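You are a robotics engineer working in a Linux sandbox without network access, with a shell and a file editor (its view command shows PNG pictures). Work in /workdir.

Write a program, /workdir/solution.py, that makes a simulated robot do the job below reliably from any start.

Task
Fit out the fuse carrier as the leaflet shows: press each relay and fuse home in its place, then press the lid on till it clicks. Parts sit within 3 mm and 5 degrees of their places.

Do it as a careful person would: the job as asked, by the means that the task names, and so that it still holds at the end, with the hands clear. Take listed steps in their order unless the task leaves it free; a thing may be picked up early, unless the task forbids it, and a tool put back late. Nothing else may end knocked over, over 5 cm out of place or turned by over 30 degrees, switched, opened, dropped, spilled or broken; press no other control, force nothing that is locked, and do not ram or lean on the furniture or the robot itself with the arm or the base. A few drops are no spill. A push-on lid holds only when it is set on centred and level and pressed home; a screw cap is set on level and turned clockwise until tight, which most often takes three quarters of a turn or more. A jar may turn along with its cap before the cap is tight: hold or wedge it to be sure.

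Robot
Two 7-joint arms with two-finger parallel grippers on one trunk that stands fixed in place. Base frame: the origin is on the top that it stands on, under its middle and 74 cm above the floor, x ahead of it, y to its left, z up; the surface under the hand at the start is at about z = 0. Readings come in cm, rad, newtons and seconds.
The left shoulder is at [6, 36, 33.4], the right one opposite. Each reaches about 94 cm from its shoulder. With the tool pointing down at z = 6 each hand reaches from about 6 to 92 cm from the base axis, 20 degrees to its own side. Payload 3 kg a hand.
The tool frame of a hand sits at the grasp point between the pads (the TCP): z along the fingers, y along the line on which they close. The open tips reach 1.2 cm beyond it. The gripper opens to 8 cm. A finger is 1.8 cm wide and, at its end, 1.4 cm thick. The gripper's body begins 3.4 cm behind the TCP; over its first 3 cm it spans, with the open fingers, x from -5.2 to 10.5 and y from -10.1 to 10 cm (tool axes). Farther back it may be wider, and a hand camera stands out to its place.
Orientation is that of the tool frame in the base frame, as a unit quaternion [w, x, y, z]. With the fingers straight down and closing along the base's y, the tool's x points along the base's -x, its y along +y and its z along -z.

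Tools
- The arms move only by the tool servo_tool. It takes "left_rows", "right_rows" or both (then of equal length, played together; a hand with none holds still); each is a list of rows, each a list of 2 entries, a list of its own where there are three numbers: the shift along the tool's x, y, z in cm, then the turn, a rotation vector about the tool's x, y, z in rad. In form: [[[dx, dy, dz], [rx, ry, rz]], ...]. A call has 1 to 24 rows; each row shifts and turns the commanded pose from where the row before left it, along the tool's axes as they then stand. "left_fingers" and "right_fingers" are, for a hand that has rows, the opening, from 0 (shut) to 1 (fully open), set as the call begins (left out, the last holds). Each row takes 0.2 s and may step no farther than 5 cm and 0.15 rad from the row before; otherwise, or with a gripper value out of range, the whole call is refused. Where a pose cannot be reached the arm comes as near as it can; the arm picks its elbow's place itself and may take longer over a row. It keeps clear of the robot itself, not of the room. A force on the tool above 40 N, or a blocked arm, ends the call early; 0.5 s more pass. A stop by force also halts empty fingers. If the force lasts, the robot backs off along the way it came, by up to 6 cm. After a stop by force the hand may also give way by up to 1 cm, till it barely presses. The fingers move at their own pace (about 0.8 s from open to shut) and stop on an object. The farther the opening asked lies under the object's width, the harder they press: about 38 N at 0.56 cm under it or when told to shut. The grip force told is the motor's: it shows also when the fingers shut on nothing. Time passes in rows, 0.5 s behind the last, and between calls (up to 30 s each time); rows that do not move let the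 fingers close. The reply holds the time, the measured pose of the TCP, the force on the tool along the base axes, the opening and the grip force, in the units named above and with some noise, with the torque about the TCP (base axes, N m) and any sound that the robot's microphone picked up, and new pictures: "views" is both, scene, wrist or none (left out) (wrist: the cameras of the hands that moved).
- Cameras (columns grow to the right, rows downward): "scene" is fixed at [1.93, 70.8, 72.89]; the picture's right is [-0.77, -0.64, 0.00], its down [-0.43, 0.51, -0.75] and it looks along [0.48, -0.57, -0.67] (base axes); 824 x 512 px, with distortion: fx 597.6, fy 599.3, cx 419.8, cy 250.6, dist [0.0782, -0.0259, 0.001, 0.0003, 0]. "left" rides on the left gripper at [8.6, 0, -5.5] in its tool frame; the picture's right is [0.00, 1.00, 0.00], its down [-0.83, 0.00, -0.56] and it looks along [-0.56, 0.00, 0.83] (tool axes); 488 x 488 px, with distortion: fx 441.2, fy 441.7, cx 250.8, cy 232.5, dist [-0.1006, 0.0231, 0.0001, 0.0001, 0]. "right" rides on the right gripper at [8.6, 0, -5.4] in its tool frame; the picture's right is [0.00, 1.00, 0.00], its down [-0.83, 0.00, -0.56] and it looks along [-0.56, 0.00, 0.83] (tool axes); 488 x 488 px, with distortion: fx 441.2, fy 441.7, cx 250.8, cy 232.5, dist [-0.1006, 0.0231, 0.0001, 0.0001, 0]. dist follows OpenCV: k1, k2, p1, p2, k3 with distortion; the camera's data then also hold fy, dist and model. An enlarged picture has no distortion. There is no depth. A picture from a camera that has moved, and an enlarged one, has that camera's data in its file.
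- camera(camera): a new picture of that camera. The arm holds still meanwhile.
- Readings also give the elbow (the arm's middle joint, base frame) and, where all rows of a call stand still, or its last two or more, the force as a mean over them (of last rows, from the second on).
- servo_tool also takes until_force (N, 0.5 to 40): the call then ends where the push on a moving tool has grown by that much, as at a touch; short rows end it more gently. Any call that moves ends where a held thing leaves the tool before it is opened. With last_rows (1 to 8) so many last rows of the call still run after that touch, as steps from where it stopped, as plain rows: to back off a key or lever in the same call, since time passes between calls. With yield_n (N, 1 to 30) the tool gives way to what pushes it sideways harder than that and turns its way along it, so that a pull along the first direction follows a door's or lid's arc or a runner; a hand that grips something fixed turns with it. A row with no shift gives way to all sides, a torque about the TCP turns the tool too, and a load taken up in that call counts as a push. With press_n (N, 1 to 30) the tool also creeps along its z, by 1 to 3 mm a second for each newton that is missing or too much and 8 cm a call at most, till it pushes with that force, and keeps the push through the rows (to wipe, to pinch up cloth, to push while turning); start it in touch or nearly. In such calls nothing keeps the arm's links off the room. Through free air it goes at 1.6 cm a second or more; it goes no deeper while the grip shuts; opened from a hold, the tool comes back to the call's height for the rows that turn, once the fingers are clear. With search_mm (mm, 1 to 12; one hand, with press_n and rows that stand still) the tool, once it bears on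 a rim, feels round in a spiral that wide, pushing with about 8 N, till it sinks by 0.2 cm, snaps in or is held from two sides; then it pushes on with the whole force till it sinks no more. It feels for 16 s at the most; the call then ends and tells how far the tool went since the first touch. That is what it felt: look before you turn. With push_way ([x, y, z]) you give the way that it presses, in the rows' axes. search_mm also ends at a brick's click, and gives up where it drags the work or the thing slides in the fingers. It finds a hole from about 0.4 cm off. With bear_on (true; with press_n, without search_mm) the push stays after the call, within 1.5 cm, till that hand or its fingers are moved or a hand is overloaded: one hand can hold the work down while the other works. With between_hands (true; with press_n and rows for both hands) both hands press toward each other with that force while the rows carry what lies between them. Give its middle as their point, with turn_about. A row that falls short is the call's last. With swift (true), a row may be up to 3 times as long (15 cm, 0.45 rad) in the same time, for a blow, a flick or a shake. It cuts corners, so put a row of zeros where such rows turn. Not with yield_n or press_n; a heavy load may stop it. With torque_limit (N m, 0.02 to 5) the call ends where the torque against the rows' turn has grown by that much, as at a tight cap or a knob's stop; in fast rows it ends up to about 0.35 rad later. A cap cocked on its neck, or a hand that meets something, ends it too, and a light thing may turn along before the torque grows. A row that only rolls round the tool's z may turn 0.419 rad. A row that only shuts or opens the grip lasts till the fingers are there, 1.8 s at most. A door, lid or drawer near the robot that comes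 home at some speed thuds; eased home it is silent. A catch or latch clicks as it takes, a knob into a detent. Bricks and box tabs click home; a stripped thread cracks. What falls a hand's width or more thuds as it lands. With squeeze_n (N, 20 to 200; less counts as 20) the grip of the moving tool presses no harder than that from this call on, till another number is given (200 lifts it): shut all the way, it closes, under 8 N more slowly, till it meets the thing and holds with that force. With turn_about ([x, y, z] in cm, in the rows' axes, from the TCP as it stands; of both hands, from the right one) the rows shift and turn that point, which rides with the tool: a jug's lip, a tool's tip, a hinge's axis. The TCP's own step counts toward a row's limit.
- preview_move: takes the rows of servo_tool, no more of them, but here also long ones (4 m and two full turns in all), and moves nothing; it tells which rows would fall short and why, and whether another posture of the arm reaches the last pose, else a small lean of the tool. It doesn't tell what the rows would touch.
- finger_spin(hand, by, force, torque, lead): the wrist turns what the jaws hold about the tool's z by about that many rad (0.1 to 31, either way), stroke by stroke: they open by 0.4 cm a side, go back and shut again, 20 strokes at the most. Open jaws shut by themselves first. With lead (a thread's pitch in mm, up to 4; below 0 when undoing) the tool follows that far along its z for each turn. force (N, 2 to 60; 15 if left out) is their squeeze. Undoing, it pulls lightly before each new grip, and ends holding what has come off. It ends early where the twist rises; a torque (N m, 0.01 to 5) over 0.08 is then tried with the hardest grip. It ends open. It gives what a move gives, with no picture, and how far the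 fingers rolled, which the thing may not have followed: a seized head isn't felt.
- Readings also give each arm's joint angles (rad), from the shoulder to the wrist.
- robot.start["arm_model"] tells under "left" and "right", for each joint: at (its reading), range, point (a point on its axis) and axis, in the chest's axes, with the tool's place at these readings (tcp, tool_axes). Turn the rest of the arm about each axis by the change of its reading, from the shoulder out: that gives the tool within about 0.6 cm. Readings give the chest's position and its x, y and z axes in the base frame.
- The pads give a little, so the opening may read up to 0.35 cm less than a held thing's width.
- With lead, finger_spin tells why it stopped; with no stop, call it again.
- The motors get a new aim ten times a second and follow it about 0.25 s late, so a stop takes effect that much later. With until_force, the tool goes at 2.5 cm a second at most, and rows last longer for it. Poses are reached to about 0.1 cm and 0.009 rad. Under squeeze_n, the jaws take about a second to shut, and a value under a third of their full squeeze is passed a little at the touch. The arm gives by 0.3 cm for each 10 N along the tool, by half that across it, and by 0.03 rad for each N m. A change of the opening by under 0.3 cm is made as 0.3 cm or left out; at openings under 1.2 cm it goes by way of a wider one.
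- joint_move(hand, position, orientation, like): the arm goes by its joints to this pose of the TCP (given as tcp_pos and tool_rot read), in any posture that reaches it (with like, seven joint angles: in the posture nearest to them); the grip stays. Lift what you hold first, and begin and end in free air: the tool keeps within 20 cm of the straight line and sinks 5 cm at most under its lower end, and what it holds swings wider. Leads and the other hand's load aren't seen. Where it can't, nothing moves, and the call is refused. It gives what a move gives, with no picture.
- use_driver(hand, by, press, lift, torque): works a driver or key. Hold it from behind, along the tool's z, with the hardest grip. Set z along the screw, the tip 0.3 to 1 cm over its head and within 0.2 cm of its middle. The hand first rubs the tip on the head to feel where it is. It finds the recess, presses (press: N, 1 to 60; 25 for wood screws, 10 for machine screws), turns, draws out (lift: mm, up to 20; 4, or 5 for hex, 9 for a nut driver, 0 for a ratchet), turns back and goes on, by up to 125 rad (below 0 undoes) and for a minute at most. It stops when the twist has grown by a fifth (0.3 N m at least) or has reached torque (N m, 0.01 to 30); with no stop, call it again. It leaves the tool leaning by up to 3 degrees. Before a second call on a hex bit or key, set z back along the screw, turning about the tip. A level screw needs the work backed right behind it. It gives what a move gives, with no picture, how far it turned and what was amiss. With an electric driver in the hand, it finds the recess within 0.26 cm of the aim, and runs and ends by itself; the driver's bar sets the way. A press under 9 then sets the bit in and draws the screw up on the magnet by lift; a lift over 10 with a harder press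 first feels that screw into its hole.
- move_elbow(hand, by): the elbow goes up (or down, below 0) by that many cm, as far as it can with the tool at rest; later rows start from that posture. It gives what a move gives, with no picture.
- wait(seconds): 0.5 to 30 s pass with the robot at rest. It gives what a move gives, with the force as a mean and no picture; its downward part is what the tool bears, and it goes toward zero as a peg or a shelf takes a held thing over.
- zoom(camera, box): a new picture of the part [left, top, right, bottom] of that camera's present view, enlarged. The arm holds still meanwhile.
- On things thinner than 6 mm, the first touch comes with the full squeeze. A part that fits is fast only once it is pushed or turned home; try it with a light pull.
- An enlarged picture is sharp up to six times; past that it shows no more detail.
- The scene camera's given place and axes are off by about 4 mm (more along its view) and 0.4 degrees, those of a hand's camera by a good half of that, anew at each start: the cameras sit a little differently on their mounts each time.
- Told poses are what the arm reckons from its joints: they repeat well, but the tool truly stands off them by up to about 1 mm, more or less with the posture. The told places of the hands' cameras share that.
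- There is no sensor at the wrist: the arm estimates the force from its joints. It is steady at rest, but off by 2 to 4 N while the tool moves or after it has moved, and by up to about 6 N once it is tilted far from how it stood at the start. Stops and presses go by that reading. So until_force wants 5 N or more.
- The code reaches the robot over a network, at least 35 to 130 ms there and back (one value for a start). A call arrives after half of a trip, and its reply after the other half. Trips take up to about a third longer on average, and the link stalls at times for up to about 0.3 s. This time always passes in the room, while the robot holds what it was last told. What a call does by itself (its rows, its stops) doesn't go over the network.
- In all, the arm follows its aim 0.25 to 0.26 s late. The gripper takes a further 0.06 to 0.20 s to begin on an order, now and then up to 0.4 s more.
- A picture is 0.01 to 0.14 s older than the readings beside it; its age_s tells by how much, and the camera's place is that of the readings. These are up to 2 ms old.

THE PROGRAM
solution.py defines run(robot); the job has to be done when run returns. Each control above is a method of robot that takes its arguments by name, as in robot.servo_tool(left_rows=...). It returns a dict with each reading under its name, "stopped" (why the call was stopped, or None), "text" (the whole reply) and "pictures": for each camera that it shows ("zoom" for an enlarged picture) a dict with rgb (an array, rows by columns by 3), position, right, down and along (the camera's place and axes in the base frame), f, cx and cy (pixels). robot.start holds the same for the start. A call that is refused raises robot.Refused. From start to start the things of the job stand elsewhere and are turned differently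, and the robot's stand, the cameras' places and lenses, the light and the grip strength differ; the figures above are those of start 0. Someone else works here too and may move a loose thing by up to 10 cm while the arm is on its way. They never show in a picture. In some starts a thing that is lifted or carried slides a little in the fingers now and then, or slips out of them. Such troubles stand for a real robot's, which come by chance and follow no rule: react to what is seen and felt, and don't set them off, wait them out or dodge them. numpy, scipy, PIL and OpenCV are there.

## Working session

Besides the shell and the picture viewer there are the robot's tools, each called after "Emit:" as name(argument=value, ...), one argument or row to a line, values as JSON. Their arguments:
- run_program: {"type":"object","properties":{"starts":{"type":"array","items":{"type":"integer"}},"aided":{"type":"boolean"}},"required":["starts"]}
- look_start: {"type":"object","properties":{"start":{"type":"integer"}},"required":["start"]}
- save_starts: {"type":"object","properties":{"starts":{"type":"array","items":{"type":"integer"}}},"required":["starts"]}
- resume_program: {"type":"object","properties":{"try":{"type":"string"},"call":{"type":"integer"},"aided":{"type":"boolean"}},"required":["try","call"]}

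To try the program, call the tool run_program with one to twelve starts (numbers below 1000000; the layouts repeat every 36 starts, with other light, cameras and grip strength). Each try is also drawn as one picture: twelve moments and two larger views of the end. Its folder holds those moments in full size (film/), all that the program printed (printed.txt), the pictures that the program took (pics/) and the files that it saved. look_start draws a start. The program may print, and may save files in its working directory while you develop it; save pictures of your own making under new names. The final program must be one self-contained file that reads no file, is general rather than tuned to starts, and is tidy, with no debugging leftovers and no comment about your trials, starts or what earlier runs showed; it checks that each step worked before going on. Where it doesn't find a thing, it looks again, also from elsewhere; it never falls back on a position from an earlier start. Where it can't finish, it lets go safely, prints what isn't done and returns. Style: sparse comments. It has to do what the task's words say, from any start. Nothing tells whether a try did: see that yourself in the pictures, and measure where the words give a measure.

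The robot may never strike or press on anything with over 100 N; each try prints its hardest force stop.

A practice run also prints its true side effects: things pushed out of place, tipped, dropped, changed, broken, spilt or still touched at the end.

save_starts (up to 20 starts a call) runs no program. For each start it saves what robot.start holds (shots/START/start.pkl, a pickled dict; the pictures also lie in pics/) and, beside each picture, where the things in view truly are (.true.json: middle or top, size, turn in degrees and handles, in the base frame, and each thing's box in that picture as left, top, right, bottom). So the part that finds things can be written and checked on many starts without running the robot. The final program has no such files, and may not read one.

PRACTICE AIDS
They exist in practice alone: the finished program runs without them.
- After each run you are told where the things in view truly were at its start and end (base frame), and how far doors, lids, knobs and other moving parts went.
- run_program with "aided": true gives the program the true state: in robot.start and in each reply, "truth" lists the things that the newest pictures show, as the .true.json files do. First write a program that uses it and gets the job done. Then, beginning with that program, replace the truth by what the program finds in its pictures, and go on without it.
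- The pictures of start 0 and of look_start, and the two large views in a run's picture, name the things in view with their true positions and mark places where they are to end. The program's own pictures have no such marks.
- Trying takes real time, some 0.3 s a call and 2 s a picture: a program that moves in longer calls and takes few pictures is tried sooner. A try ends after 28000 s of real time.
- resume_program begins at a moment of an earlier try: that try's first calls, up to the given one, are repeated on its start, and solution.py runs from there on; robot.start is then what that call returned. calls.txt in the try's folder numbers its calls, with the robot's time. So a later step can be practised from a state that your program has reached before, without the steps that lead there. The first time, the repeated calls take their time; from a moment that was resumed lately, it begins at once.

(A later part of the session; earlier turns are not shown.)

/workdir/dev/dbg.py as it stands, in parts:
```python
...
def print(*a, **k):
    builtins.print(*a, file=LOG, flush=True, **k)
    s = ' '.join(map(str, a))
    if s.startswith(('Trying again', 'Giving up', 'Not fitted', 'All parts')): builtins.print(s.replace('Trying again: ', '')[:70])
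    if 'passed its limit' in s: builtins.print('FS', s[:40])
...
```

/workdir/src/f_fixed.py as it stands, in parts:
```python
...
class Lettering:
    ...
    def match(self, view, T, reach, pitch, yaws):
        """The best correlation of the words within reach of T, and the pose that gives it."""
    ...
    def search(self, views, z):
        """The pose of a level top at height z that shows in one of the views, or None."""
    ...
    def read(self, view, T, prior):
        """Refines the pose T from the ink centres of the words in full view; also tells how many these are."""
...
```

```bash
cd /workdir && grep -n -m3 -B14 REFUSED runs/029_start17/log.txt | cut -c1-260; grep REFUSED runs/029_start17/log.txt | cut -c1-230 | uniq -c | head -20
```

```text
22-   plan_pick 0.8s ('right', np.float64(1.9), array([35.41, 16.81,  2.86]), 10, np.float64(4.4))
23-  [46] se r {'f': 0.55} [36.04, 14.18, 21.05] F [2.4, -0.5, 1.2] g 4.43  
24-  [50] jo r  [34.39, 17.41, 9.78] F [1.5, 0.7, 1.5] g 4.43  
25-   #10 again yellow r0.90 [35.65 16.78  1.32] tilt 90 | err [ 0.05  0.08 -0.08] tilt 90
26-   #10 again2 yellow r0.90 [35.63 16.79  1.35] tilt 90 | err [ 0.03  0.09 -0.05] tilt 90
27-   plan_pick 0.5s ('right', np.float64(1.6), array([35.49, 16.87,  2.82]), 10, np.float64(4.4))
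28-  [51] se r {'f': 0.55} [34.37, 17.39, 9.91] F [1.2, -0.1, 0.8] g 4.43  
29-  [55] se r {'until': 10.0} [35.45, 16.96, 2.84] F [2.6, 0.2, 2.4] g 4.43  
30-  [56] se r {'f': 0.0} [35.46, 16.95, 2.84] F [2.5, 0.4, 2.5] g 2.77  
31-  [57] se r  [34.41, 17.36, 9.86] F [1.4, 1.2, -1.5] g 2.77  
32--- call 45
33-   #11 held yellow r0.88 [34.63 17.29  8.29] tilt 90 | err [ 0.03 -0.01 -0.11] tilt 90 | slid [-0.01  0.05  0.03] [ 0.16  0.03 -0.08]
34-== hand_over yellow FUEL relay
35-   plan_meeting 0.5s 
36:   REFUSED joint_move it found no way there; nothing moved [ 1.54  0.06 -0.59  2.49  2.14  0.57 -1.74]
--
162-  [241] jo l  [32.41, 7.58, 11.42] F [0.8, 0.3, 0.6] g 2.74  
163-   #38 held green r1.08 [32.38  7.56  9.91] tilt 1 | err [-0.02  0.06 -0.09] tilt 1 | slid [ 0.07 -0.03 -0.02] [-0.23 -0.57 -0.07]
164-   carrier left 4 [29.94  3.04  4.34] [ 0.14 -0.03  0.14]
165-  [243] se l  [32.32, 7.63, 10.9] F [-0.4, 0.9, 0.4] g 2.74  
166-  [244] se l  [32.36, 7.55, 8.01] F [0.4, 0.8, 0.3] g 2.74  
167-  [248] se l {'press': 8.3} [32.43, 7.57, 7.19] F [-0.6, 3.3, 7.0] g 2.74  
168-  [250] se l {'press': 28.3} [32.41, 7.6, 6.61] F [-5.3, 7.8, 29.4] g 2.74  heard: snap
169-  [251] se l {'f': 0.39} [32.4, 7.61, 6.6] F [-0.2, 0.7, 0.2] g 3.13  
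170-  [252] se l  [32.36, 7.63, 10.57] F [-0.4, 0.7, -1.5] g 3.13  
171-  [253] se l  [32.42, 7.65, 11.43] F [0.3, 1.2, -0.4] g 3.13  
172-   #40 seated green r0.96 [32.31  7.64  5.15] tilt 0 | err [-0.09  0.04 -0.05] tilt 1
173--- call 202
174--- call 202
175-== find grey HORN relay
176:   REFUSED joint_move it found no way there; nothing moved [ 2.15 -1.28 -1.06  2.96 -0.84  1.76  0.42]
177-  [255] jo l  [25.24, 13.48, 24.47] F [0.3, 1.0, -1.2] g 3.13  
178:   REFUSED joint_move it found no way there; nothing moved [ 2.15 -1.28 -1.06  2.96 -0.84  1.76  0.42]
      1    REFUSED joint_move it found no way there; nothing moved [ 1.54  0.06 -0.59  2.49  2.14  0.57 -1.74]
      3    REFUSED joint_move it found no way there; nothing moved [ 2.15 -1.28 -1.06  2.96 -0.84  1.76  0.42]
      1    REFUSED joint_move it found no way there; nothing moved [ 1.88 -1.1  -0.83  2.94 -0.71  1.57  0.45]
      1    REFUSED joint_move it found no way there; nothing moved [ 2.15 -1.28 -1.06  2.96 -0.84  1.76  0.42]
      1    REFUSED joint_move it found no way there; nothing moved [ 1.91 -1.11 -0.84  2.97 -0.7   1.6   0.35]
      1    REFUSED joint_move it found no way there; nothing moved [ 2.15 -1.28 -1.06  2.96 -0.84  1.76  0.42]
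      1    REFUSED joint_move it found no way there; nothing moved [ 1.93 -1.12 -0.84  2.98 -0.7   1.62  0.31]
      1    REFUSED joint_move it found no way there; nothing moved [ 2.15 -1.28 -1.06  2.96 -0.84  1.76  0.42]
      1    REFUSED joint_move it found no way there; nothing moved [ 1.94 -1.12 -0.85  2.98 -0.7   1.62  0.28]
      1    REFUSED joint_move it found no way there; nothing moved [ 2.15 -1.28 -1.06  2.96 -0.84  1.76  0.42]
      1    REFUSED joint_move it found no way there; nothing moved [ 1.94 -1.12 -0.85  2.99 -0.7   1.62  0.27]
      1    REFUSED joint_move it found no way there; nothing moved [ 2.15 -1.28 -1.06  2.96 -0.84  1.76  0.42]
      1    REFUSED joint_move it found no way there; nothing moved [ 1.94 -1.13 -0.84  2.99 -0.7   1.62  0.26]
      1    REFUSED joint_move it found no way there; nothing moved [ 2.15 -1.28 -1.06  2.96 -0.84  1.76  0.42]
      1    REFUSED joint_move it found no way there; nothing moved [ 1.94 -1.12 -0.84  2.99 -0.7   1.62  0.26]
      1    REFUSED joint_move it found no way there; nothing moved [ 2.15 -1.28 -1.06  2.96 -0.84  1.76  0.42]
      1    REFUSED joint_move it found no way there; nothing moved [ 1.95 -1.13 -0.85  2.99 -0.7   1.63  0.26]
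      1    REFUSED joint_move it found no way there; nothing moved [ 2.15 -1.28 -1.06  2.96 -0.84  1.76  0.42]
      1    REFUSED joint_move it found no way there; nothing moved [ 1.95 -1.13 -0.85  2.99 -0.7   1.63  0.26]
      1    REFUSED joint_move it found no way there; nothing moved [ 2.15 -1.28 -1.06  2.96 -0.84  1.76  0.42]
```

```bash
cd /workdir && for s in 7 12 15 16 19 22 34; do echo "=== $s"; grep -B5 -A2 'passed its limit' runs/029_start$s/log.txt | cut -c1-300; done
```

```text
=== 7
  [621] se r  [17.27, -7.26, 11.03] F [-0.6, -0.7, 1.1] g 0.8  
  [622] se r  [17.12, -7.25, 8.3] F [-0.8, -1.1, 2.0] g 0.8  
  [624] se r  [17.14, -7.26, 8.21] F [-0.6, -0.7, 1.6] g 0.8  
  [626] se r  [17.13, -7.26, 8.21] F [-0.5, -0.8, 1.6] g 0.8  
  [628] se r {'press': 9.6} [17.21, -7.27, 7.26] F [-1.5, -2.8, 8.4] g 0.8  
  [630] se r {'press': 29.6} [17.18, -7.25, 6.61] F [-0.5, 0.4, 0.9] g 0.8 stopped in row 4 (right hand): the force on the tool passed its limit at 50 N (the reading heard: snap
  [631] se r {'f': 0.15} [17.18, -7.25, 6.6] F [-0.3, 0.2, 0.9] g 1.23  
  [633] se r  [17.24, -7.21, 11.54] F [-0.1, -0.8, -0.6] g 1.23  
--
  [978] jo l  [17.13, -7.48, 12.8] F [1.2, 0.0, -0.1] g 0.0  
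   #131 seated red r0.99 [17.17 -7.41  4.87] tilt 0 | err [-0.03 -0.01 -0.03] tilt 0
  [979] se l  [17.19, -7.32, 8.89] F [0.9, 1.2, -0.3] g 0.0  
  [981] se l  [17.2, -7.34, 8.89] F [1.0, 1.4, -0.2] g 0.0  
  [983] se l  [17.13, -7.44, 8.89] F [1.3, 1.1, -0.4] g 0.0  
  [984] se l {'press': 27.6} [17.11, -7.43, 7.84] F [1.6, 0.4, -0.8] g 0.17 stopped in row 4 (left hand): the force on the tool passed its limit at 40 N (the readings 
   proud 0.04
  [985] se l  [17.09, -7.44, 12.83] F [2.4, 0.2, -1.2] g 0.0  
=== 12
   #59 held red r0.88 [27.13  7.61  9.64] tilt 1 | err [-0.07  0.01 -0.06] tilt 1 | slid [-0.03  0.02 -0.01] [ 0.6  -0.35  0.5 ]
   carrier left 2 [29.98  2.98  4.36] [ 0.05 -0.06  0.32]
  [432] se l  [27.21, 7.58, 10.68] F [-1.2, -0.3, -0.6] g 0.82  
  [433] se l  [27.24, 7.56, 7.86] F [0.0, -0.8, 0.0] g 0.82  
  [436] se l {'press': 8.0} [27.25, 7.6, 7.03] F [-2.1, -0.2, 4.9] g 0.82  
  [438] se l {'press': 28.0} [27.25, 7.47, 6.04] F [0.2, -0.8, 0.6] g 0.8 stopped in row 6 (left hand): the force on the tool passed its limit at 57 N (the readings heard: snap
  [439] se l {'f': 0.15} [27.25, 7.47, 6.04] F [0.9, -1.1, -0.5] g 1.2  
  [440] se l  [27.24, 7.51, 11.17] F [-0.1, -0.2, -0.5] g 1.2  
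=== 15
   plan_drag 0.3s ('right', np.float64(3.2), array([-6.5 , 11.26,  0.  ]), array([ 0.,  0., -1.]))
  [392] se r {'f': 0.0} [22.27, 5.53, 9.37] F [-1.4, 0.3, 1.3] g 0.0  
== drag red 50 A fuse
  [395] se r {'until': 10.0} [22.25, 5.47, 2.84] F [-0.9, 1.6, 0.3] g 0.0  
  [397] se r {'press': 6.3} [22.3, 5.48, 2.57] F [-0.4, 0.2, 5.9] g 0.0  
  [401] se r {'press': 6.3} [18.65, 11.52, 1.25] F [0.2, -0.3, 1.7] g 0.0 stopped in row 18 (right hand): the force on the tool passed its limit at 52 N (the readin 
  [402] se r  [18.71, 11.47, 9.28] F [-0.2, 0.3, -0.2] g 0.0  
-- call 321
=== 16
   carrier left 5 [29.96 13.02  4.38] [-0.04  0.15  0.17]
  [397] se l  [27.22, 12.91, 11.02] F [0.7, -1.0, 0.8] g 0.78  
  [398] se l  [27.19, 13.05, 8.25] F [1.1, -1.2, 0.6] g 0.78  
  [400] se l  [27.15, 12.91, 8.28] F [1.2, -0.7, 0.3] g 0.78  
  [403] se l {'press': 8.3} [27.18, 12.91, 7.38] F [-0.5, 1.2, 7.4] g 0.78  
  [405] se l {'press': 28.3} [27.19, 12.92, 6.58] F [-0.8, 1.5, 8.6] g 0.78 stopped in row 6 (left hand): the force on the tool passed its limit at 44 N (the readings heard: snap
  [407] se l {'f': 0.15} [27.19, 12.92, 6.57] F [0.8, -1.0, -0.2] g 1.2  
  [409] se l  [27.21, 12.94, 11.51] F [1.4, -1.7, -0.9] g 1.2  
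=== 19
   plan_drag 0.3s ('left', np.float64(3.9), array([ 3.5 , -6.06,  0.  ]), array([ 0.09, -0.04, -1.  ]))
  [468] se l {'f': 0.0} [38.05, -5.4, 9.44] F [1.8, 0.8, 0.8] g 0.0  
== drag orange 40 A fuse
  [472] se l {'until': 10.0} [38.03, -5.36, 2.9] F [3.0, 1.2, 1.6] g 0.0  
  [473] se l {'press': 7.6} [38.09, -5.45, 2.52] F [2.2, 2.1, 6.7] g 0.0  
  [475] se l {'press': 7.6} [38.81, -6.8, 2.37] F [0.6, 1.2, 1.6] g 0.04 stopped in row 6 (left hand): the force on the tool passed its limit at 65 N (the readings 
  [476] se l  [38.8, -6.81, 9.48] F [0.9, 0.0, -0.6] g 0.0  
-- call 391
=== 22
  [458] se r  [27.1, -2.55, 10.63] F [-0.6, 1.1, 1.6] g 0.81  
  [459] se r  [27.19, -2.55, 7.85] F [0.2, 2.4, 3.5] g 0.81  
  [460] se r  [27.2, -2.6, 7.95] F [0.7, 1.1, 3.6] g 0.81  
  [462] se r  [27.19, -2.57, 7.93] F [-0.1, 0.8, 2.9] g 0.81  
  [464] se r {'press': 10.9} [27.18, -2.51, 6.89] F [-1.9, 3.8, 6.3] g 0.81  
  [466] se r {'press': 30.0} [27.2, -2.45, 6.04] F [2.1, 1.3, -0.2] g 0.78 stopped in row 6 (right hand): the force on the tool passed its limit at 42 N (the reading heard: snap
  [468] se r {'f': 0.15} [27.2, -2.45, 6.03] F [2.1, 0.5, -0.4] g 1.19  
  [468] se r  [27.2, -2.53, 11.13] F [2.1, 1.4, 1.1] g 1.19  
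=== 34
   plan_drag 3.3s ('right', np.float64(4.7), array([-4.53, 16.9 ,  0.  ]), array([-0.12, -0.07, -0.99]))
  [164] se r {'f': 0.0} [16.63, -4.23, 11.33] F [0.3, -0.3, -1.2] g 0.0  head pan, tilt: [-0.487, 1.161]
== drag green FAN relay
  [167] se r {'until': 10.0} [16.52, -4.27, 4.76] F [-0.2, -0.4, -1.3] g 0.0  head pan, tilt: [-0.487, 1.161]
  [169] se r {'press': 4.7} [16.52, -4.29, 4.59] F [-0.3, -1.7, 3.9] g 0.0  head pan, tilt: [-0.487, 1.161]
  [170] se r {'press': 4.7} [16.26, -3.36, 4.6] F [0.5, -0.8, -1.0] g 0.0 stopped in row 4 (right hand): the force on the tool passed its limit at 40 N (the reading head pan, tilt: [-0.487, 1.161]
  [171] se r  [16.23, -3.34, 11.27] F [0.5, -0.2, -1.6] g 0.0  head pan, tilt: [-0.487, 1.161]
-- call 132
--
   plan_drag 0.3s ('right', np.float64(4.0), array([ 0., 13.,  0.]), array([-0.42,  0.  , -0.91]))
  [401] se r {'f': 0.0} [32.54, -5.57, 9.22] F [-0.1, -0.7, -1.9] g 0.0  head pan, tilt: [-0.487, 1.161]
== drag blue 60 A fuse
  [404] se r {'until': 10.0} [32.55, -5.6, 2.72] F [-0.4, -0.8, -1.9] g 0.0  head pan, tilt: [-0.487, 1.161]
  [406] se r {'press': 4.1} [32.61, -5.52, 2.61] F [-2.0, -2.4, 6.5] g 0.0  head pan, tilt: [-0.487, 1.161]
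  [409] se r {'press': 4.1} [32.67, -1.33, 2.57] F [-0.3, -0.1, -1.0] g 0.0 stopped in row 11 (right hand): the force on the tool passed its limit at 49 N (the readin head pan, tilt: [-0.487, 1.161]
  [410] se r  [32.67, -1.38, 9.28] F [0.3, -0.8, -2.1] g 0.0  head pan, tilt: [-0.487, 1.161]
-- call 312
```

```bash
cd /workdir && cat tmp/mo.py; for s in 34 19 15; do echo "=== $s"; grep -B22 -A12 "press': [4-7].*passed its limit" runs/029_start$s/log.txt | grep -E '#[0-9]+|plan_|==|limit' | cut -c1-200; done; ls runs/029_start34 | grep -v -E '^(v|r|s)[0-9]'; sed -n '128,134p' runs/029_start34/calls.txt | cut -c1-400
```

```text
import cv2,sys,numpy as np
def mont(files,out,cols=3,size=None):
    ims=[cv2.imread(f) if isinstance(f,str) else f for f in files]
    H=max(i.shape[0] for i in ims) if size is None else size
    ims=[cv2.resize(i,(int(i.shape[1]*H/i.shape[0]),H),interpolation=cv2.INTER_AREA) for i in ims]
    W=max(i.shape[1] for i in ims)
    ims=[np.pad(i,((0,0),(0,W-i.shape[1]),(0,0))) for i in ims]
    while len(ims)%cols: ims.append(ims[0]*0)
    cv2.imwrite(out,np.vstack([np.hstack(ims[i:i+cols]) for i in range(0,len(ims),cols)]))
if __name__=='__main__':
    mont(sys.argv[4:],sys.argv[1],int(sys.argv[2]),int(sys.argv[3]))
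=== 34
== find green FAN relay
   #23 examine green r0.70 [17.23 -4.44  1.66] tilt 84 | err [ 0.03  0.06 -0.04] tilt 85
   #24 examine red r0.90 [ 11.76 -12.49   0.43] tilt 90 | err [0.16 0.11 0.03] tilt 87
   #25 examine orange r1.15 [11.58 -3.37  0.4 ] tilt 90 | err [0.08 0.03 0.  ] tilt 87
== pick_up green FAN relay
   plan_pick 1.9s None
   plan_drag 5.2s ('right', np.float64(4.8), array([-7.25, 12.56,  0.  ]), array([-0.27, -0.05, -0.96]))
   #26 again green r0.68 [17.17 -4.5   1.58] tilt 83 | err [-0.03 -0.   -0.12] tilt 85
   #26 again2 green r0.69 [17.17 -4.51  1.58] tilt 84 | err [-0.03 -0.01 -0.12] tilt 85
   plan_drag 3.3s ('right', np.float64(4.7), array([-4.53, 16.9 ,  0.  ]), array([-0.12, -0.07, -0.99]))
== drag green FAN relay
  [170] se r {'press': 4.7} [16.26, -3.36, 4.6] F [0.5, -0.8, -1.0] g 0.0 stopped in row 4 (right hand): the force on the tool passed its limit at 40 N (the reading head pan, tilt: [-0.487, 1.161]
== find green FAN relay
   #28 examine green r0.40 [17.76 -4.23  2.12] tilt 115 | err [ 0.86 -0.13  0.42] tilt 86
   #30 examine green r0.51 [16.91 -4.39  2.1 ] tilt 107 | err [ 0.01 -0.29  0.4 ] tilt 86
   #32 examine green r0.71 [17.01 -4.03  1.63] tilt 85 | err [ 0.11  0.07 -0.07] tilt 86
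   #33 examine red r0.84 [ 11.76 -12.38   0.45] tilt 90 | err [0.16 0.22 0.05] tilt 87
   #34 examine orange r0.95 [11.65 -3.27  0.43] tilt 90 | err [0.15 0.13 0.03] tilt 87
== pick_up green FAN relay
   #61 seated grey r0.83 [ 27.44 -11.67   5.12] tilt 2 | err [ 0.04 -0.07 -0.08] tilt 0
== find blue 60 A fuse
   #63 examine blue r1.03 [32.73 -6.21  0.71] tilt 84 | err [ 0.03 -0.11  0.01] tilt 84
== pick_up blue 60 A fuse
   plan_pick 0.2s None
   plan_drag 0.9s ('right', np.float64(6.3), array([ 3.36, 12.56,  0.  ]), array([-0.42,  0.  , -0.91]))
   #64 again blue r1.02 [32.82 -6.15  0.27] tilt 84 | err [ 0.12 -0.05 -0.43] tilt 84
   #64 again2 blue r1.01 [32.82 -6.15  0.28] tilt 84 | err [ 0.12 -0.05 -0.42] tilt 84
   plan_drag 0.3s ('right', np.float64(4.0), array([ 0., 13.,  0.]), array([-0.42,  0.  , -0.91]))
== drag blue 60 A fuse
  [409] se r {'press': 4.1} [32.67, -1.33, 2.57] F [-0.3, -0.1, -1.0] g 0.0 stopped in row 11 (right hand): the force on the tool passed its limit at 49 N (the readin head pan, tilt: [-0.487, 1.161]
== find blue 60 A fuse
   #66 examine blue r0.84 [32.49 -4.08  0.7 ] tilt 83 | err [-0.01 -0.08  0.  ] tilt 83
== pick_up blue 60 A fuse
   plan_pick 0.2s None
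   plan_drag 1.8s ('right', np.float64(5.4), array([ 2.98, 11.11,  0.  ]), array([-0.37,  0.01, -0.93]))
   #67 again blue r1.00 [32.6  -4.08  0.36] tilt 82 | err [ 0.1  -0.08 -0.34] tilt 83
   #67 again2 blue r1.00 [32.6  -4.08  0.36] tilt 83 | err [ 0.1  -0.08 -0.34] tilt 83
=== 19
   #67 seated red r0.99 [27.17  7.57  4.83] tilt 0 | err [-0.03 -0.03 -0.07] tilt 0
== find orange 40 A fuse
   #69 examine orange r1.02 [37.22 -4.31  0.79] tilt 89 | err [-0.08 -0.01 -0.01] tilt 86
== pick_up orange 40 A fuse
   plan_pick 0.1s ('left', np.float64(9.5), array([37.17, -5.89,  1.9 ]), 9, np.float64(4.5))
   plan_drag 0.9s ('left', np.float64(4.8), array([ 3.5 , -6.06,  0.  ]), array([ 0.09, -0.04, -1.  ]))
   #70 again orange r1.03 [37.19 -4.31  0.72] tilt 86 | err [-0.11 -0.01 -0.08] tilt 86
   #70 again2 orange r1.03 [37.19 -4.3   0.73] tilt 87 | err [-0.11 -0.   -0.07] tilt 86
   plan_drag 0.3s ('left', np.float64(3.9), array([ 3.5 , -6.06,  0.  ]), array([ 0.09, -0.04, -1.  ]))
== drag orange 40 A fuse
  [475] se l {'press': 7.6} [38.81, -6.8, 2.37] F [0.6, 1.2, 1.6] g 0.04 stopped in row 6 (left hand): the force on the tool passed its limit at 65 N (the readings 
== find orange 40 A fuse
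   #72 examine orange r1.18 [37.37 -4.13  0.79] tilt 82 | err [-0.03 -0.03  0.09] tilt 82
== pick_up orange 40 A fuse
   plan_pick 0.2s None
   plan_drag 1.1s ('right', np.float64(6.4), array([ 3.89, -3.89,  0.  ]), array([ 0.,  0., -1.]))
=== 15
   #55 seated blue r0.99 [27.15  2.98  4.86] tilt 0 | err [-0.05 -0.02 -0.04] tilt 0
== find red 50 A fuse
   #57 examine red r0.87 [22.42  6.03  0.71] tilt 89 | err [-0.08  0.03  0.01] tilt 90
   #58 examine orange r1.16 [17.15  6.14  0.41] tilt 89 | err [ 0.05 -0.06  0.01] tilt 87
== pick_up red 50 A fuse
   plan_pick 0.1s None
   plan_drag 2.1s ('right', np.float64(4.0), array([-6.5 , 11.26,  0.  ]), array([ 0.,  0., -1.]))
   #59 again red r0.99 [22.48  6.08  0.63] tilt 88 | err [-0.02  0.08 -0.07] tilt 90
   #59 again2 red r0.98 [22.47  6.07  0.65] tilt 88 | err [-0.03  0.07 -0.05] tilt 90
   plan_drag 0.3s ('right', np.float64(3.2), array([-6.5 , 11.26,  0.  ]), array([ 0.,  0., -1.]))
== drag red 50 A fuse
  [401] se r {'press': 6.3} [18.65, 11.52, 1.25] F [0.2, -0.3, 1.7] g 0.0 stopped in row 18 (right hand): the force on the tool passed its limit at 52 N (the readin 
== find red 50 A fuse
   #61 examine red r1.06 [21.87  7.12  0.63] tilt 88 | err [-0.03  0.02 -0.07] tilt 90
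   #62 examine orange r1.07 [17.17  6.2   0.44] tilt 90 | err [ 0.07 -0.    0.04] tilt 87
== pick_up red 50 A fuse
   plan_pick 0.1s None
   plan_drag 6.8s ('right', np.float64(4.1), array([-5.75,  9.96,  0.  ]), array([ 0.,  0., -1.]))
   #63 again red r1.06 [21.99  7.14  0.43] tilt 88 | err [ 0.09  0.04 -0.27] tilt 90
calls.txt
film
film.png
log.txt
pics
printed.txt
solution.py
128 167.0 s servo_tool
129 168.6 s servo_tool
130 168.6 s preview_move
131 169.8 s servo_tool
132 170.9 s servo_tool
133 171.0 s preview_move
134 175.9 s joint_move
```

```bash
cd /workdir && python tmp/mo.py tmp/m.png 4 400 runs/029_start34/v022.png runs/029_start34/r026_again2.jpg runs/029_start34/v062.png runs/029_start34/r064_again2.jpg runs/029_start19/v068.png runs/029_start19/r070_again2.jpg runs/029_start15/v056.png runs/029_start15/r059_again2.jpg; cat src/f_fixed.py | sed -n 1,148p | grep -n -A14 'def rack_solids\|def carrier_solids'
```

```text
85:def carrier_solids(T):
86-    """The carrier, whose frame is the middle of its top, with its plate and bolts."""
87-    return ([block(T, (-5.15, -7.53, -4.4), (5.15, 7.53, 0)), block(T, (-5.6, -7.85, -4.4), (5.6, 7.85, -1.3)),
88-             block(T, (-6.75, -10.4, -5), (6.75, 10.4, -3.8))]
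89-            + [block(T @ shift(x, y), (-0.3, -0.3, -5), (0.3, 0.3, -3.5), 0.25) for x in (-5.72, 5.72) for y in (-9.38, 9.38)])
90-
91-
92:def rack_solids(T):
93-    """The two racks, which are fixed to the bench on either side of the carrier."""
94-    return [block(T @ shift(-3.8, 23.5), (-2.6, -9.55, -5), (2.6, 9.55, -2.7)),
95-            block(T @ shift(-6.7, -23.5), (-1.8, -8.95, -5), (1.8, 8.95, -2.6))]
96-
97-
98-def rack_balance(views, T):
99-    """Channel gains that give the racks their usual grey, or None where the views show too little of them."""
100-    spots = [(-3.8 + 1.9 * s, 23.5 + y, -2.65) for s in (-1, 1) for y in range(-8, 9)]
101-    points = apply(T, spots + [(-6.7 + s, -23.5 + y, -2.55) for s in (-1, 1) for y in range(-8, 9)])
102-    colours = np.concatenate([view.sample(view.raw, view.project(points))[view.shows(points, 4)] for view in views])
103-    colours = colours[(colours.max(1) < 245) & (colours.min(1) > 90)]
104-    return RACK_GREY / np.median(colours / colours[:, 1:2], 0) if len(colours) > 20 else None
105-
106-
```

View /workdir/tmp/m.png

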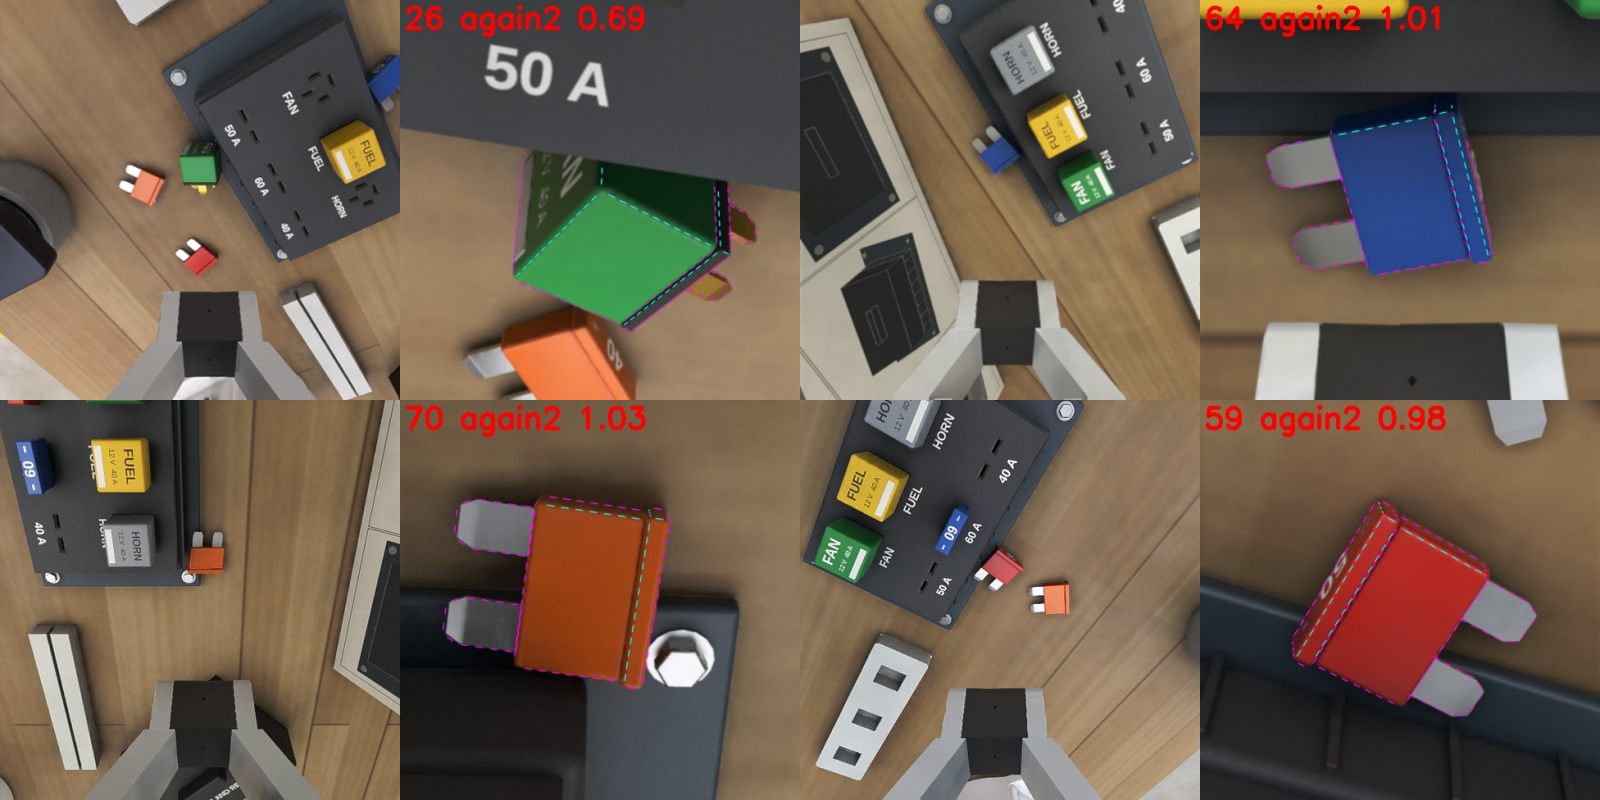

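```bash
cd /workdir && cat > tmp/d1.py <<'E'
import re,glob,numpy as np,sys
np.set_printoptions(precision=1,suppress=True)
def tr(l):
    m=re.match(r'\s+#(\d+) (\w+) (\w+) r(\S+) \[(.*?)\] tilt (\d+)(?: \| err \[(.*?)\] tilt (\d+))?',l)
    if m and m[7]: return m[3],np.array(m[5].split(),float)-np.array(m[7].split(),float),int(m[8])
for d in sorted(sum((glob.glob('/workdir/runs/'+p) for p in sys.argv[1:]),[])):
    try: L=open(d+'/log.txt').read().split('\n')
    except: continue
    for i,l in enumerate(L):
        if l.startswith('== drag'):
            c=l.split()[2]
            b=next((t for t in map(tr,L[i::-1]) if t and t[0]==c),None); a=next((t for t in map(tr,L[i:]) if t and t[0]==c),None)
            pl=next(x for x in L[i::-1] if 'plan_drag' in x); mv=re.findall(r'array\(\[(.*?)\]',pl)
            blk=[]
            for x in L[i+1:]:
                if x.startswith(('--','==','Trying')): break
                blk.append(x)
            pr=[x for x in blk if "'press'" in x]
            if not a or not b or len(pr)<2: print(d[-11:],c,'?',x[:60]); continue
            P=[np.array(re.search(r'} \[(.*?)\]',x)[1].split(','),float) for x in pr]; F=re.search(r'F (\[.*?\])',pr[0])[1]
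            fs=re.search(r'limit at (\d+)',' '.join(pr))
            print(d[-11:],c,'z',round(b[1][2],1),'tilt',b[2],'plan',np.array(mv[0].split(','),float)[:2],'ax',np.array(mv[1].split(','),float)[:2],'hand',P[-1]-P[0],'part',a[1]-b[1],F,fs and 'FS'+fs[1] or '')
E
python tmp/d1.py '02[3-9]_*'
```

```text
028_start10 grey z 1.9 tilt 90 plan [-10.    5.8] ax [-0.  0.] hand [-9.7  5.5 -3.3] part [-3.4  2.5 -0.5] [-0.6, -2.4, 7.5] 
028_start14 yellow z 1.4 tilt 90 plan [12.6  3.4] ax [-0.3 -0.4] hand [12.7  3.4  0. ] part [12.7  3.4  0. ] [1.0, -1.9, 5.8] 
028_start14 blue z 0.4 tilt 87 plan [ 0.  17.5] ax [-0.2  0.1] hand [ 0.  17.5  0. ] part [ 0.1 17.4  0. ] [-0.6, 0.8, 6.8] 
/028_start2 grey z 1.4 tilt 90 plan [  6.5 -11.3] ax [-0.8 -0.1] hand [  6.6 -11.2  -3. ] part [0. 0. 0.] [-2.3, 0.2, 0.7] 
/028_start2 red z 0.4 tilt 87 plan [-6.1 -3.5] ax [-0. -0.] hand [-6.  -3.5 -0. ] part [-6.1 -3.6  0. ] [0.0, -1.8, 5.0] 
/028_start2 orange z 0.9 tilt 87 plan [ -5.8 -10. ] ax [-0.1  0. ] hand [-5.7 -9.9 -0.6] part [-4.7 -8.8 -0.5] [0.2, 0.4, 6.2] 
028_start27 green z 1.4 tilt 90 plan [ 2.6 -9.7] ax [-0.2  0.5] hand [ 2.5 -9.6 -2.8] part [-1.  -1.8  0. ] [-1.5, -1.9, 7.6] 
028_start27 green z 1.4 tilt 90 plan [ 2.6 -9.7] ax [-0.3  0.4] hand [ 2.7 -9.6  0. ] part [ 2.6 -9.7  0. ] [-2.0, -2.6, 6.5] 
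028_start27 blue z 0.4 tilt 87 plan [6.1 3.5] ax [-0.2  0.2] hand [6.  3.5 0. ] part [5.9 3.5 0. ] [-1.8, -2.4, 7.0] 
028_start27 blue z 0.5 tilt 93 plan [-13.   0.] ax [-0. -0.] hand [-13.    0.1  -0.1] part [-12.3   0.1  -0.1] [-0.9, -0.6, 0.0] FS40
028_start30 grey z 1.4 tilt 90 plan [-0.  -8.5] ax [-0.1  0.4] hand [ 0.3 -8.3 -0. ] part [ 0.3 -8.4  0. ] [-3.0, -1.2, 10.3] 
028_start30 red z 0.4 tilt 87 plan [1.4 5.3] ax [-0.3 -0.8] hand [ 1.4  5.2 -0.7] part [ 0. -0. -0.] [0.2, -2.6, 3.8] 
028_start30 red z 0.4 tilt 87 plan [1.4 5.3] ax [-0.3 -0.8] hand [1.3 5.3 0. ] part [1.3 5.3 0. ] [-1.0, -0.1, 7.3] 
028_start34 green z 1.7 tilt 85 plan [-4.9 18.4] ax [-0.3 -0.1] hand [-5.1 18.2 -2.6] part [-2.   8.  -0.3] [-1.0, -1.1, 5.7] 
028_start34 blue z 0.7 tilt 84 plan [ 0. 13.] ax [-0.3  0. ] hand [-0.1  1.9  0.2] part [0.2 0.4 0. ] [2.0, -2.0, 5.4] FS40
028_start34 blue z 0.7 tilt 84 plan [ 0. 13.] ax [-0.4  0. ] hand [0.  1.4 0. ] part [0.3 0.4 0. ] [-1.2, 0.7, 7.7] FS57
028_start34 blue z 0.7 tilt 85 plan [ 0. 13.] ax [-0.4 -0.1] hand [-0.2 12.8 -1.1] part [ 1.2  2.6 -0.3] [-0.8, 0.0, 7.2] 
028_start34 blue z 0.4 tilt 87 plan [ 3.  11.1] ax [-0.4  0. ] hand [ 2.9 11.  -0. ] part [ 2.8 11.1  0. ] [-0.2, -0.7, 6.8] 
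/028_start5 green z 1.9 tilt 90 plan [-10.    5.8] ax [-0.   0.2] hand [-10.1   5.9  -2.6] part [-1.8  1.3 -0.2] [0.1, 1.4, 6.5] 
/028_start5 orange z 0.4 tilt 87 plan [ 0.  11.5] ax [-0.4 -0.3] hand [ 0.1 11.3 -0.8] part [-0.   3.2 -0. ] [1.4, 0.3, 6.7] 
/028_start5 orange z 0.4 tilt 87 plan [2.2 8.2] ax [ 0.1 -0.3] hand [ 2.1  8.1 -0. ] part [2.1 7.9 0. ] [2.7, 0.0, 5.6] 
/028_start9 blue z 0.6 tilt 77 plan [1.4 5.3] ax [-0.1 -0.1] hand [ 1.5  5.4 -0.8] part [ 0.8  2.5 -0.2] [-3.1, -0.6, 5.8] 
/028_start9 red z 0.4 tilt 87 plan [-2.6  9.7] ax [-0.2 -0.3] hand [-2.6  9.8  0. ] part [-2.6  9.7  0. ] [-1.8, 1.1, 11.4] 
/028_start9 orange z 0.4 tilt 87 plan [ 8.7 -5. ] ax [-0.7  0.3] hand [ 8.4 -4.7 -1. ] part [-0.  0.  0.] [-0.7, -2.1, 3.5] 
/028_start9 orange z 0.4 tilt 87 plan [ 5.  -8.7] ax [-0.4  0.7] hand [ 5.  -8.7 -0.6] part [ 2.4 -4.   0. ] [-1.5, -2.2, 4.1] 
029_start15 red z 0.7 tilt 90 plan [-6.5 11.3] ax [0. 0.] hand [-3.7  6.  -1.3] part [-0.6  1.1 -0. ] [-0.4, 0.2, 5.9] FS52
029_start15 red z 0.7 tilt 90 plan [-5.8 10. ] ax [0. 0.] hand [-5.7 10.  -0.4] part [-4.7  8.1 -0.3] [-0.4, -2.1, 7.4] 
029_start16 grey z 1.9 tilt 90 plan [9.2 9.2] ax [0. 0.] hand [ 9.2  9.3 -0.5] part [ 7.9  8.  -0.5] [-0.4, 1.1, 5.5] 
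029_start16 red z 0.4 tilt 87 plan [-6. -6.] ax [ 0. -0.] hand [-6. -6.  0.] part [-6.1 -6.1 -0. ] [-0.1, 1.6, 7.8] 
029_start19 orange z 0.8 tilt 86 plan [ 3.5 -6.1] ax [ 0.1 -0. ] hand [ 0.7 -1.3 -0.1] part [ 0.1  0.2 -0.1] [2.2, 2.1, 6.7] FS65
029_start19 orange z 0.7 tilt 82 plan [ 3.5 -6.1] ax [0. 0.] hand [ 3.4 -6.  -0.5] part [ 3.1 -3.7 -0.3] [0.3, 0.7, 5.9] 
029_start20 blue z 0.4 tilt 87 plan [ -0.  -17.5] ax [-0.2 -0.1] hand [  0.  -17.4   0. ] part [ -0.  -17.4   0. ] [-1.7, 2.9, 6.8] 
029_start20 red z 0.7 tilt 94 plan [-1.8 -6.8] ax [-0.1  0.2] hand [-1.8 -6.8 -0.2] part [-1.3 -6.3 -0.3] [1.4, 4.4, 5.8] 
029_start21 blue z 0.4 tilt 87 plan [1.4 5.3] ax [-0.5  0.2] hand [ 1.4  5.3 -0. ] part [1.4 5.2 0. ] [-0.5, -2.6, 6.2] 
029_start22 grey z 1.4 tilt 90 plan [7.4 4.2] ax [-0.1  0.3] hand [7.2 4.3 0. ] part [ 7.3  4.2 -0. ] [-0.3, -0.5, 8.5] 
029_start22 blue z 0.8 tilt 90 plan [  3.  -11.1] ax [-0.3  0. ] hand [  3.2 -11.   -0.3] part [  3.2 -10.5  -0.4] [-0.5, 0.7, 5.9] 
029_start22 red z 0.7 tilt 95 plan [-6.8  1.8] ax [-0.1  0. ] hand [-6.7  1.8 -0.2] part [-6.3  1.5 -0.3] [-0.6, 0.0, 8.5] 
029_start27 green z 1.4 tilt 90 plan [ 3.5 -6.1] ax [-0.3  0.8] hand [ 3.5 -6.1 -1.4] part [ 0.5 -0.5  0. ] [1.7, 1.8, 7.5] 
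029_start27 green z 1.4 tilt 90 plan [ 3.9 -3.9] ax [-0.7  0.3] hand [ 3.7 -3.8 -1.2] part [ 0.7 -0.7  0. ] [-1.8, -4.7, 8.2] 
029_start34 green z 1.7 tilt 85 plan [-4.5 16.9] ax [-0.1 -0.1] hand [-0.3  0.9  0. ] part [-0.3  0.4  0. ] [-0.3, -1.7, 3.9] FS40
029_start34 green z 1.7 tilt 86 plan [-6.5 11.3] ax [-0.4  0.1] hand [-6.4 11.1 -0.4] part [-5.9 10.2 -0.3] [-1.3, 0.7, 8.3] 
029_start34 blue z 0.7 tilt 84 plan [ 0. 13.] ax [-0.4  0. ] hand [ 0.1  4.2 -0. ] part [-0.2  2.1  0. ] [-2.0, -2.4, 6.5] FS49
029_start34 blue z 0.7 tilt 83 plan [ 0.  11.5] ax [-0.5  0.1] hand [-0.1 11.4 -1. ] part [0.  3.9 1.3] [0.1, 0.6, 3.9] 
/029_start7 green z 1.8 tilt 93 plan [-3.5  2. ] ax [-0.4 -0.2] hand [-3.4  2.1 -0.5] part [-2.6  1.6 -0.4] [-0.3, -1.3, 4.8] 
/029_start7 red z 0.4 tilt 87 plan [ 3.5 -2. ] ax [-0.2 -0.4] hand [ 3.4 -2.  -0. ] part [ 3.4 -2.   0. ] [1.2, 0.3, 5.7] 
/029_start7 orange z 0.4 tilt 87 plan [6.1 3.5] ax [ 0.  -0.4] hand [6.1 3.4 0.1] part [5.8 3.3 0. ] [0.1, 1.4, 7.4] 
```

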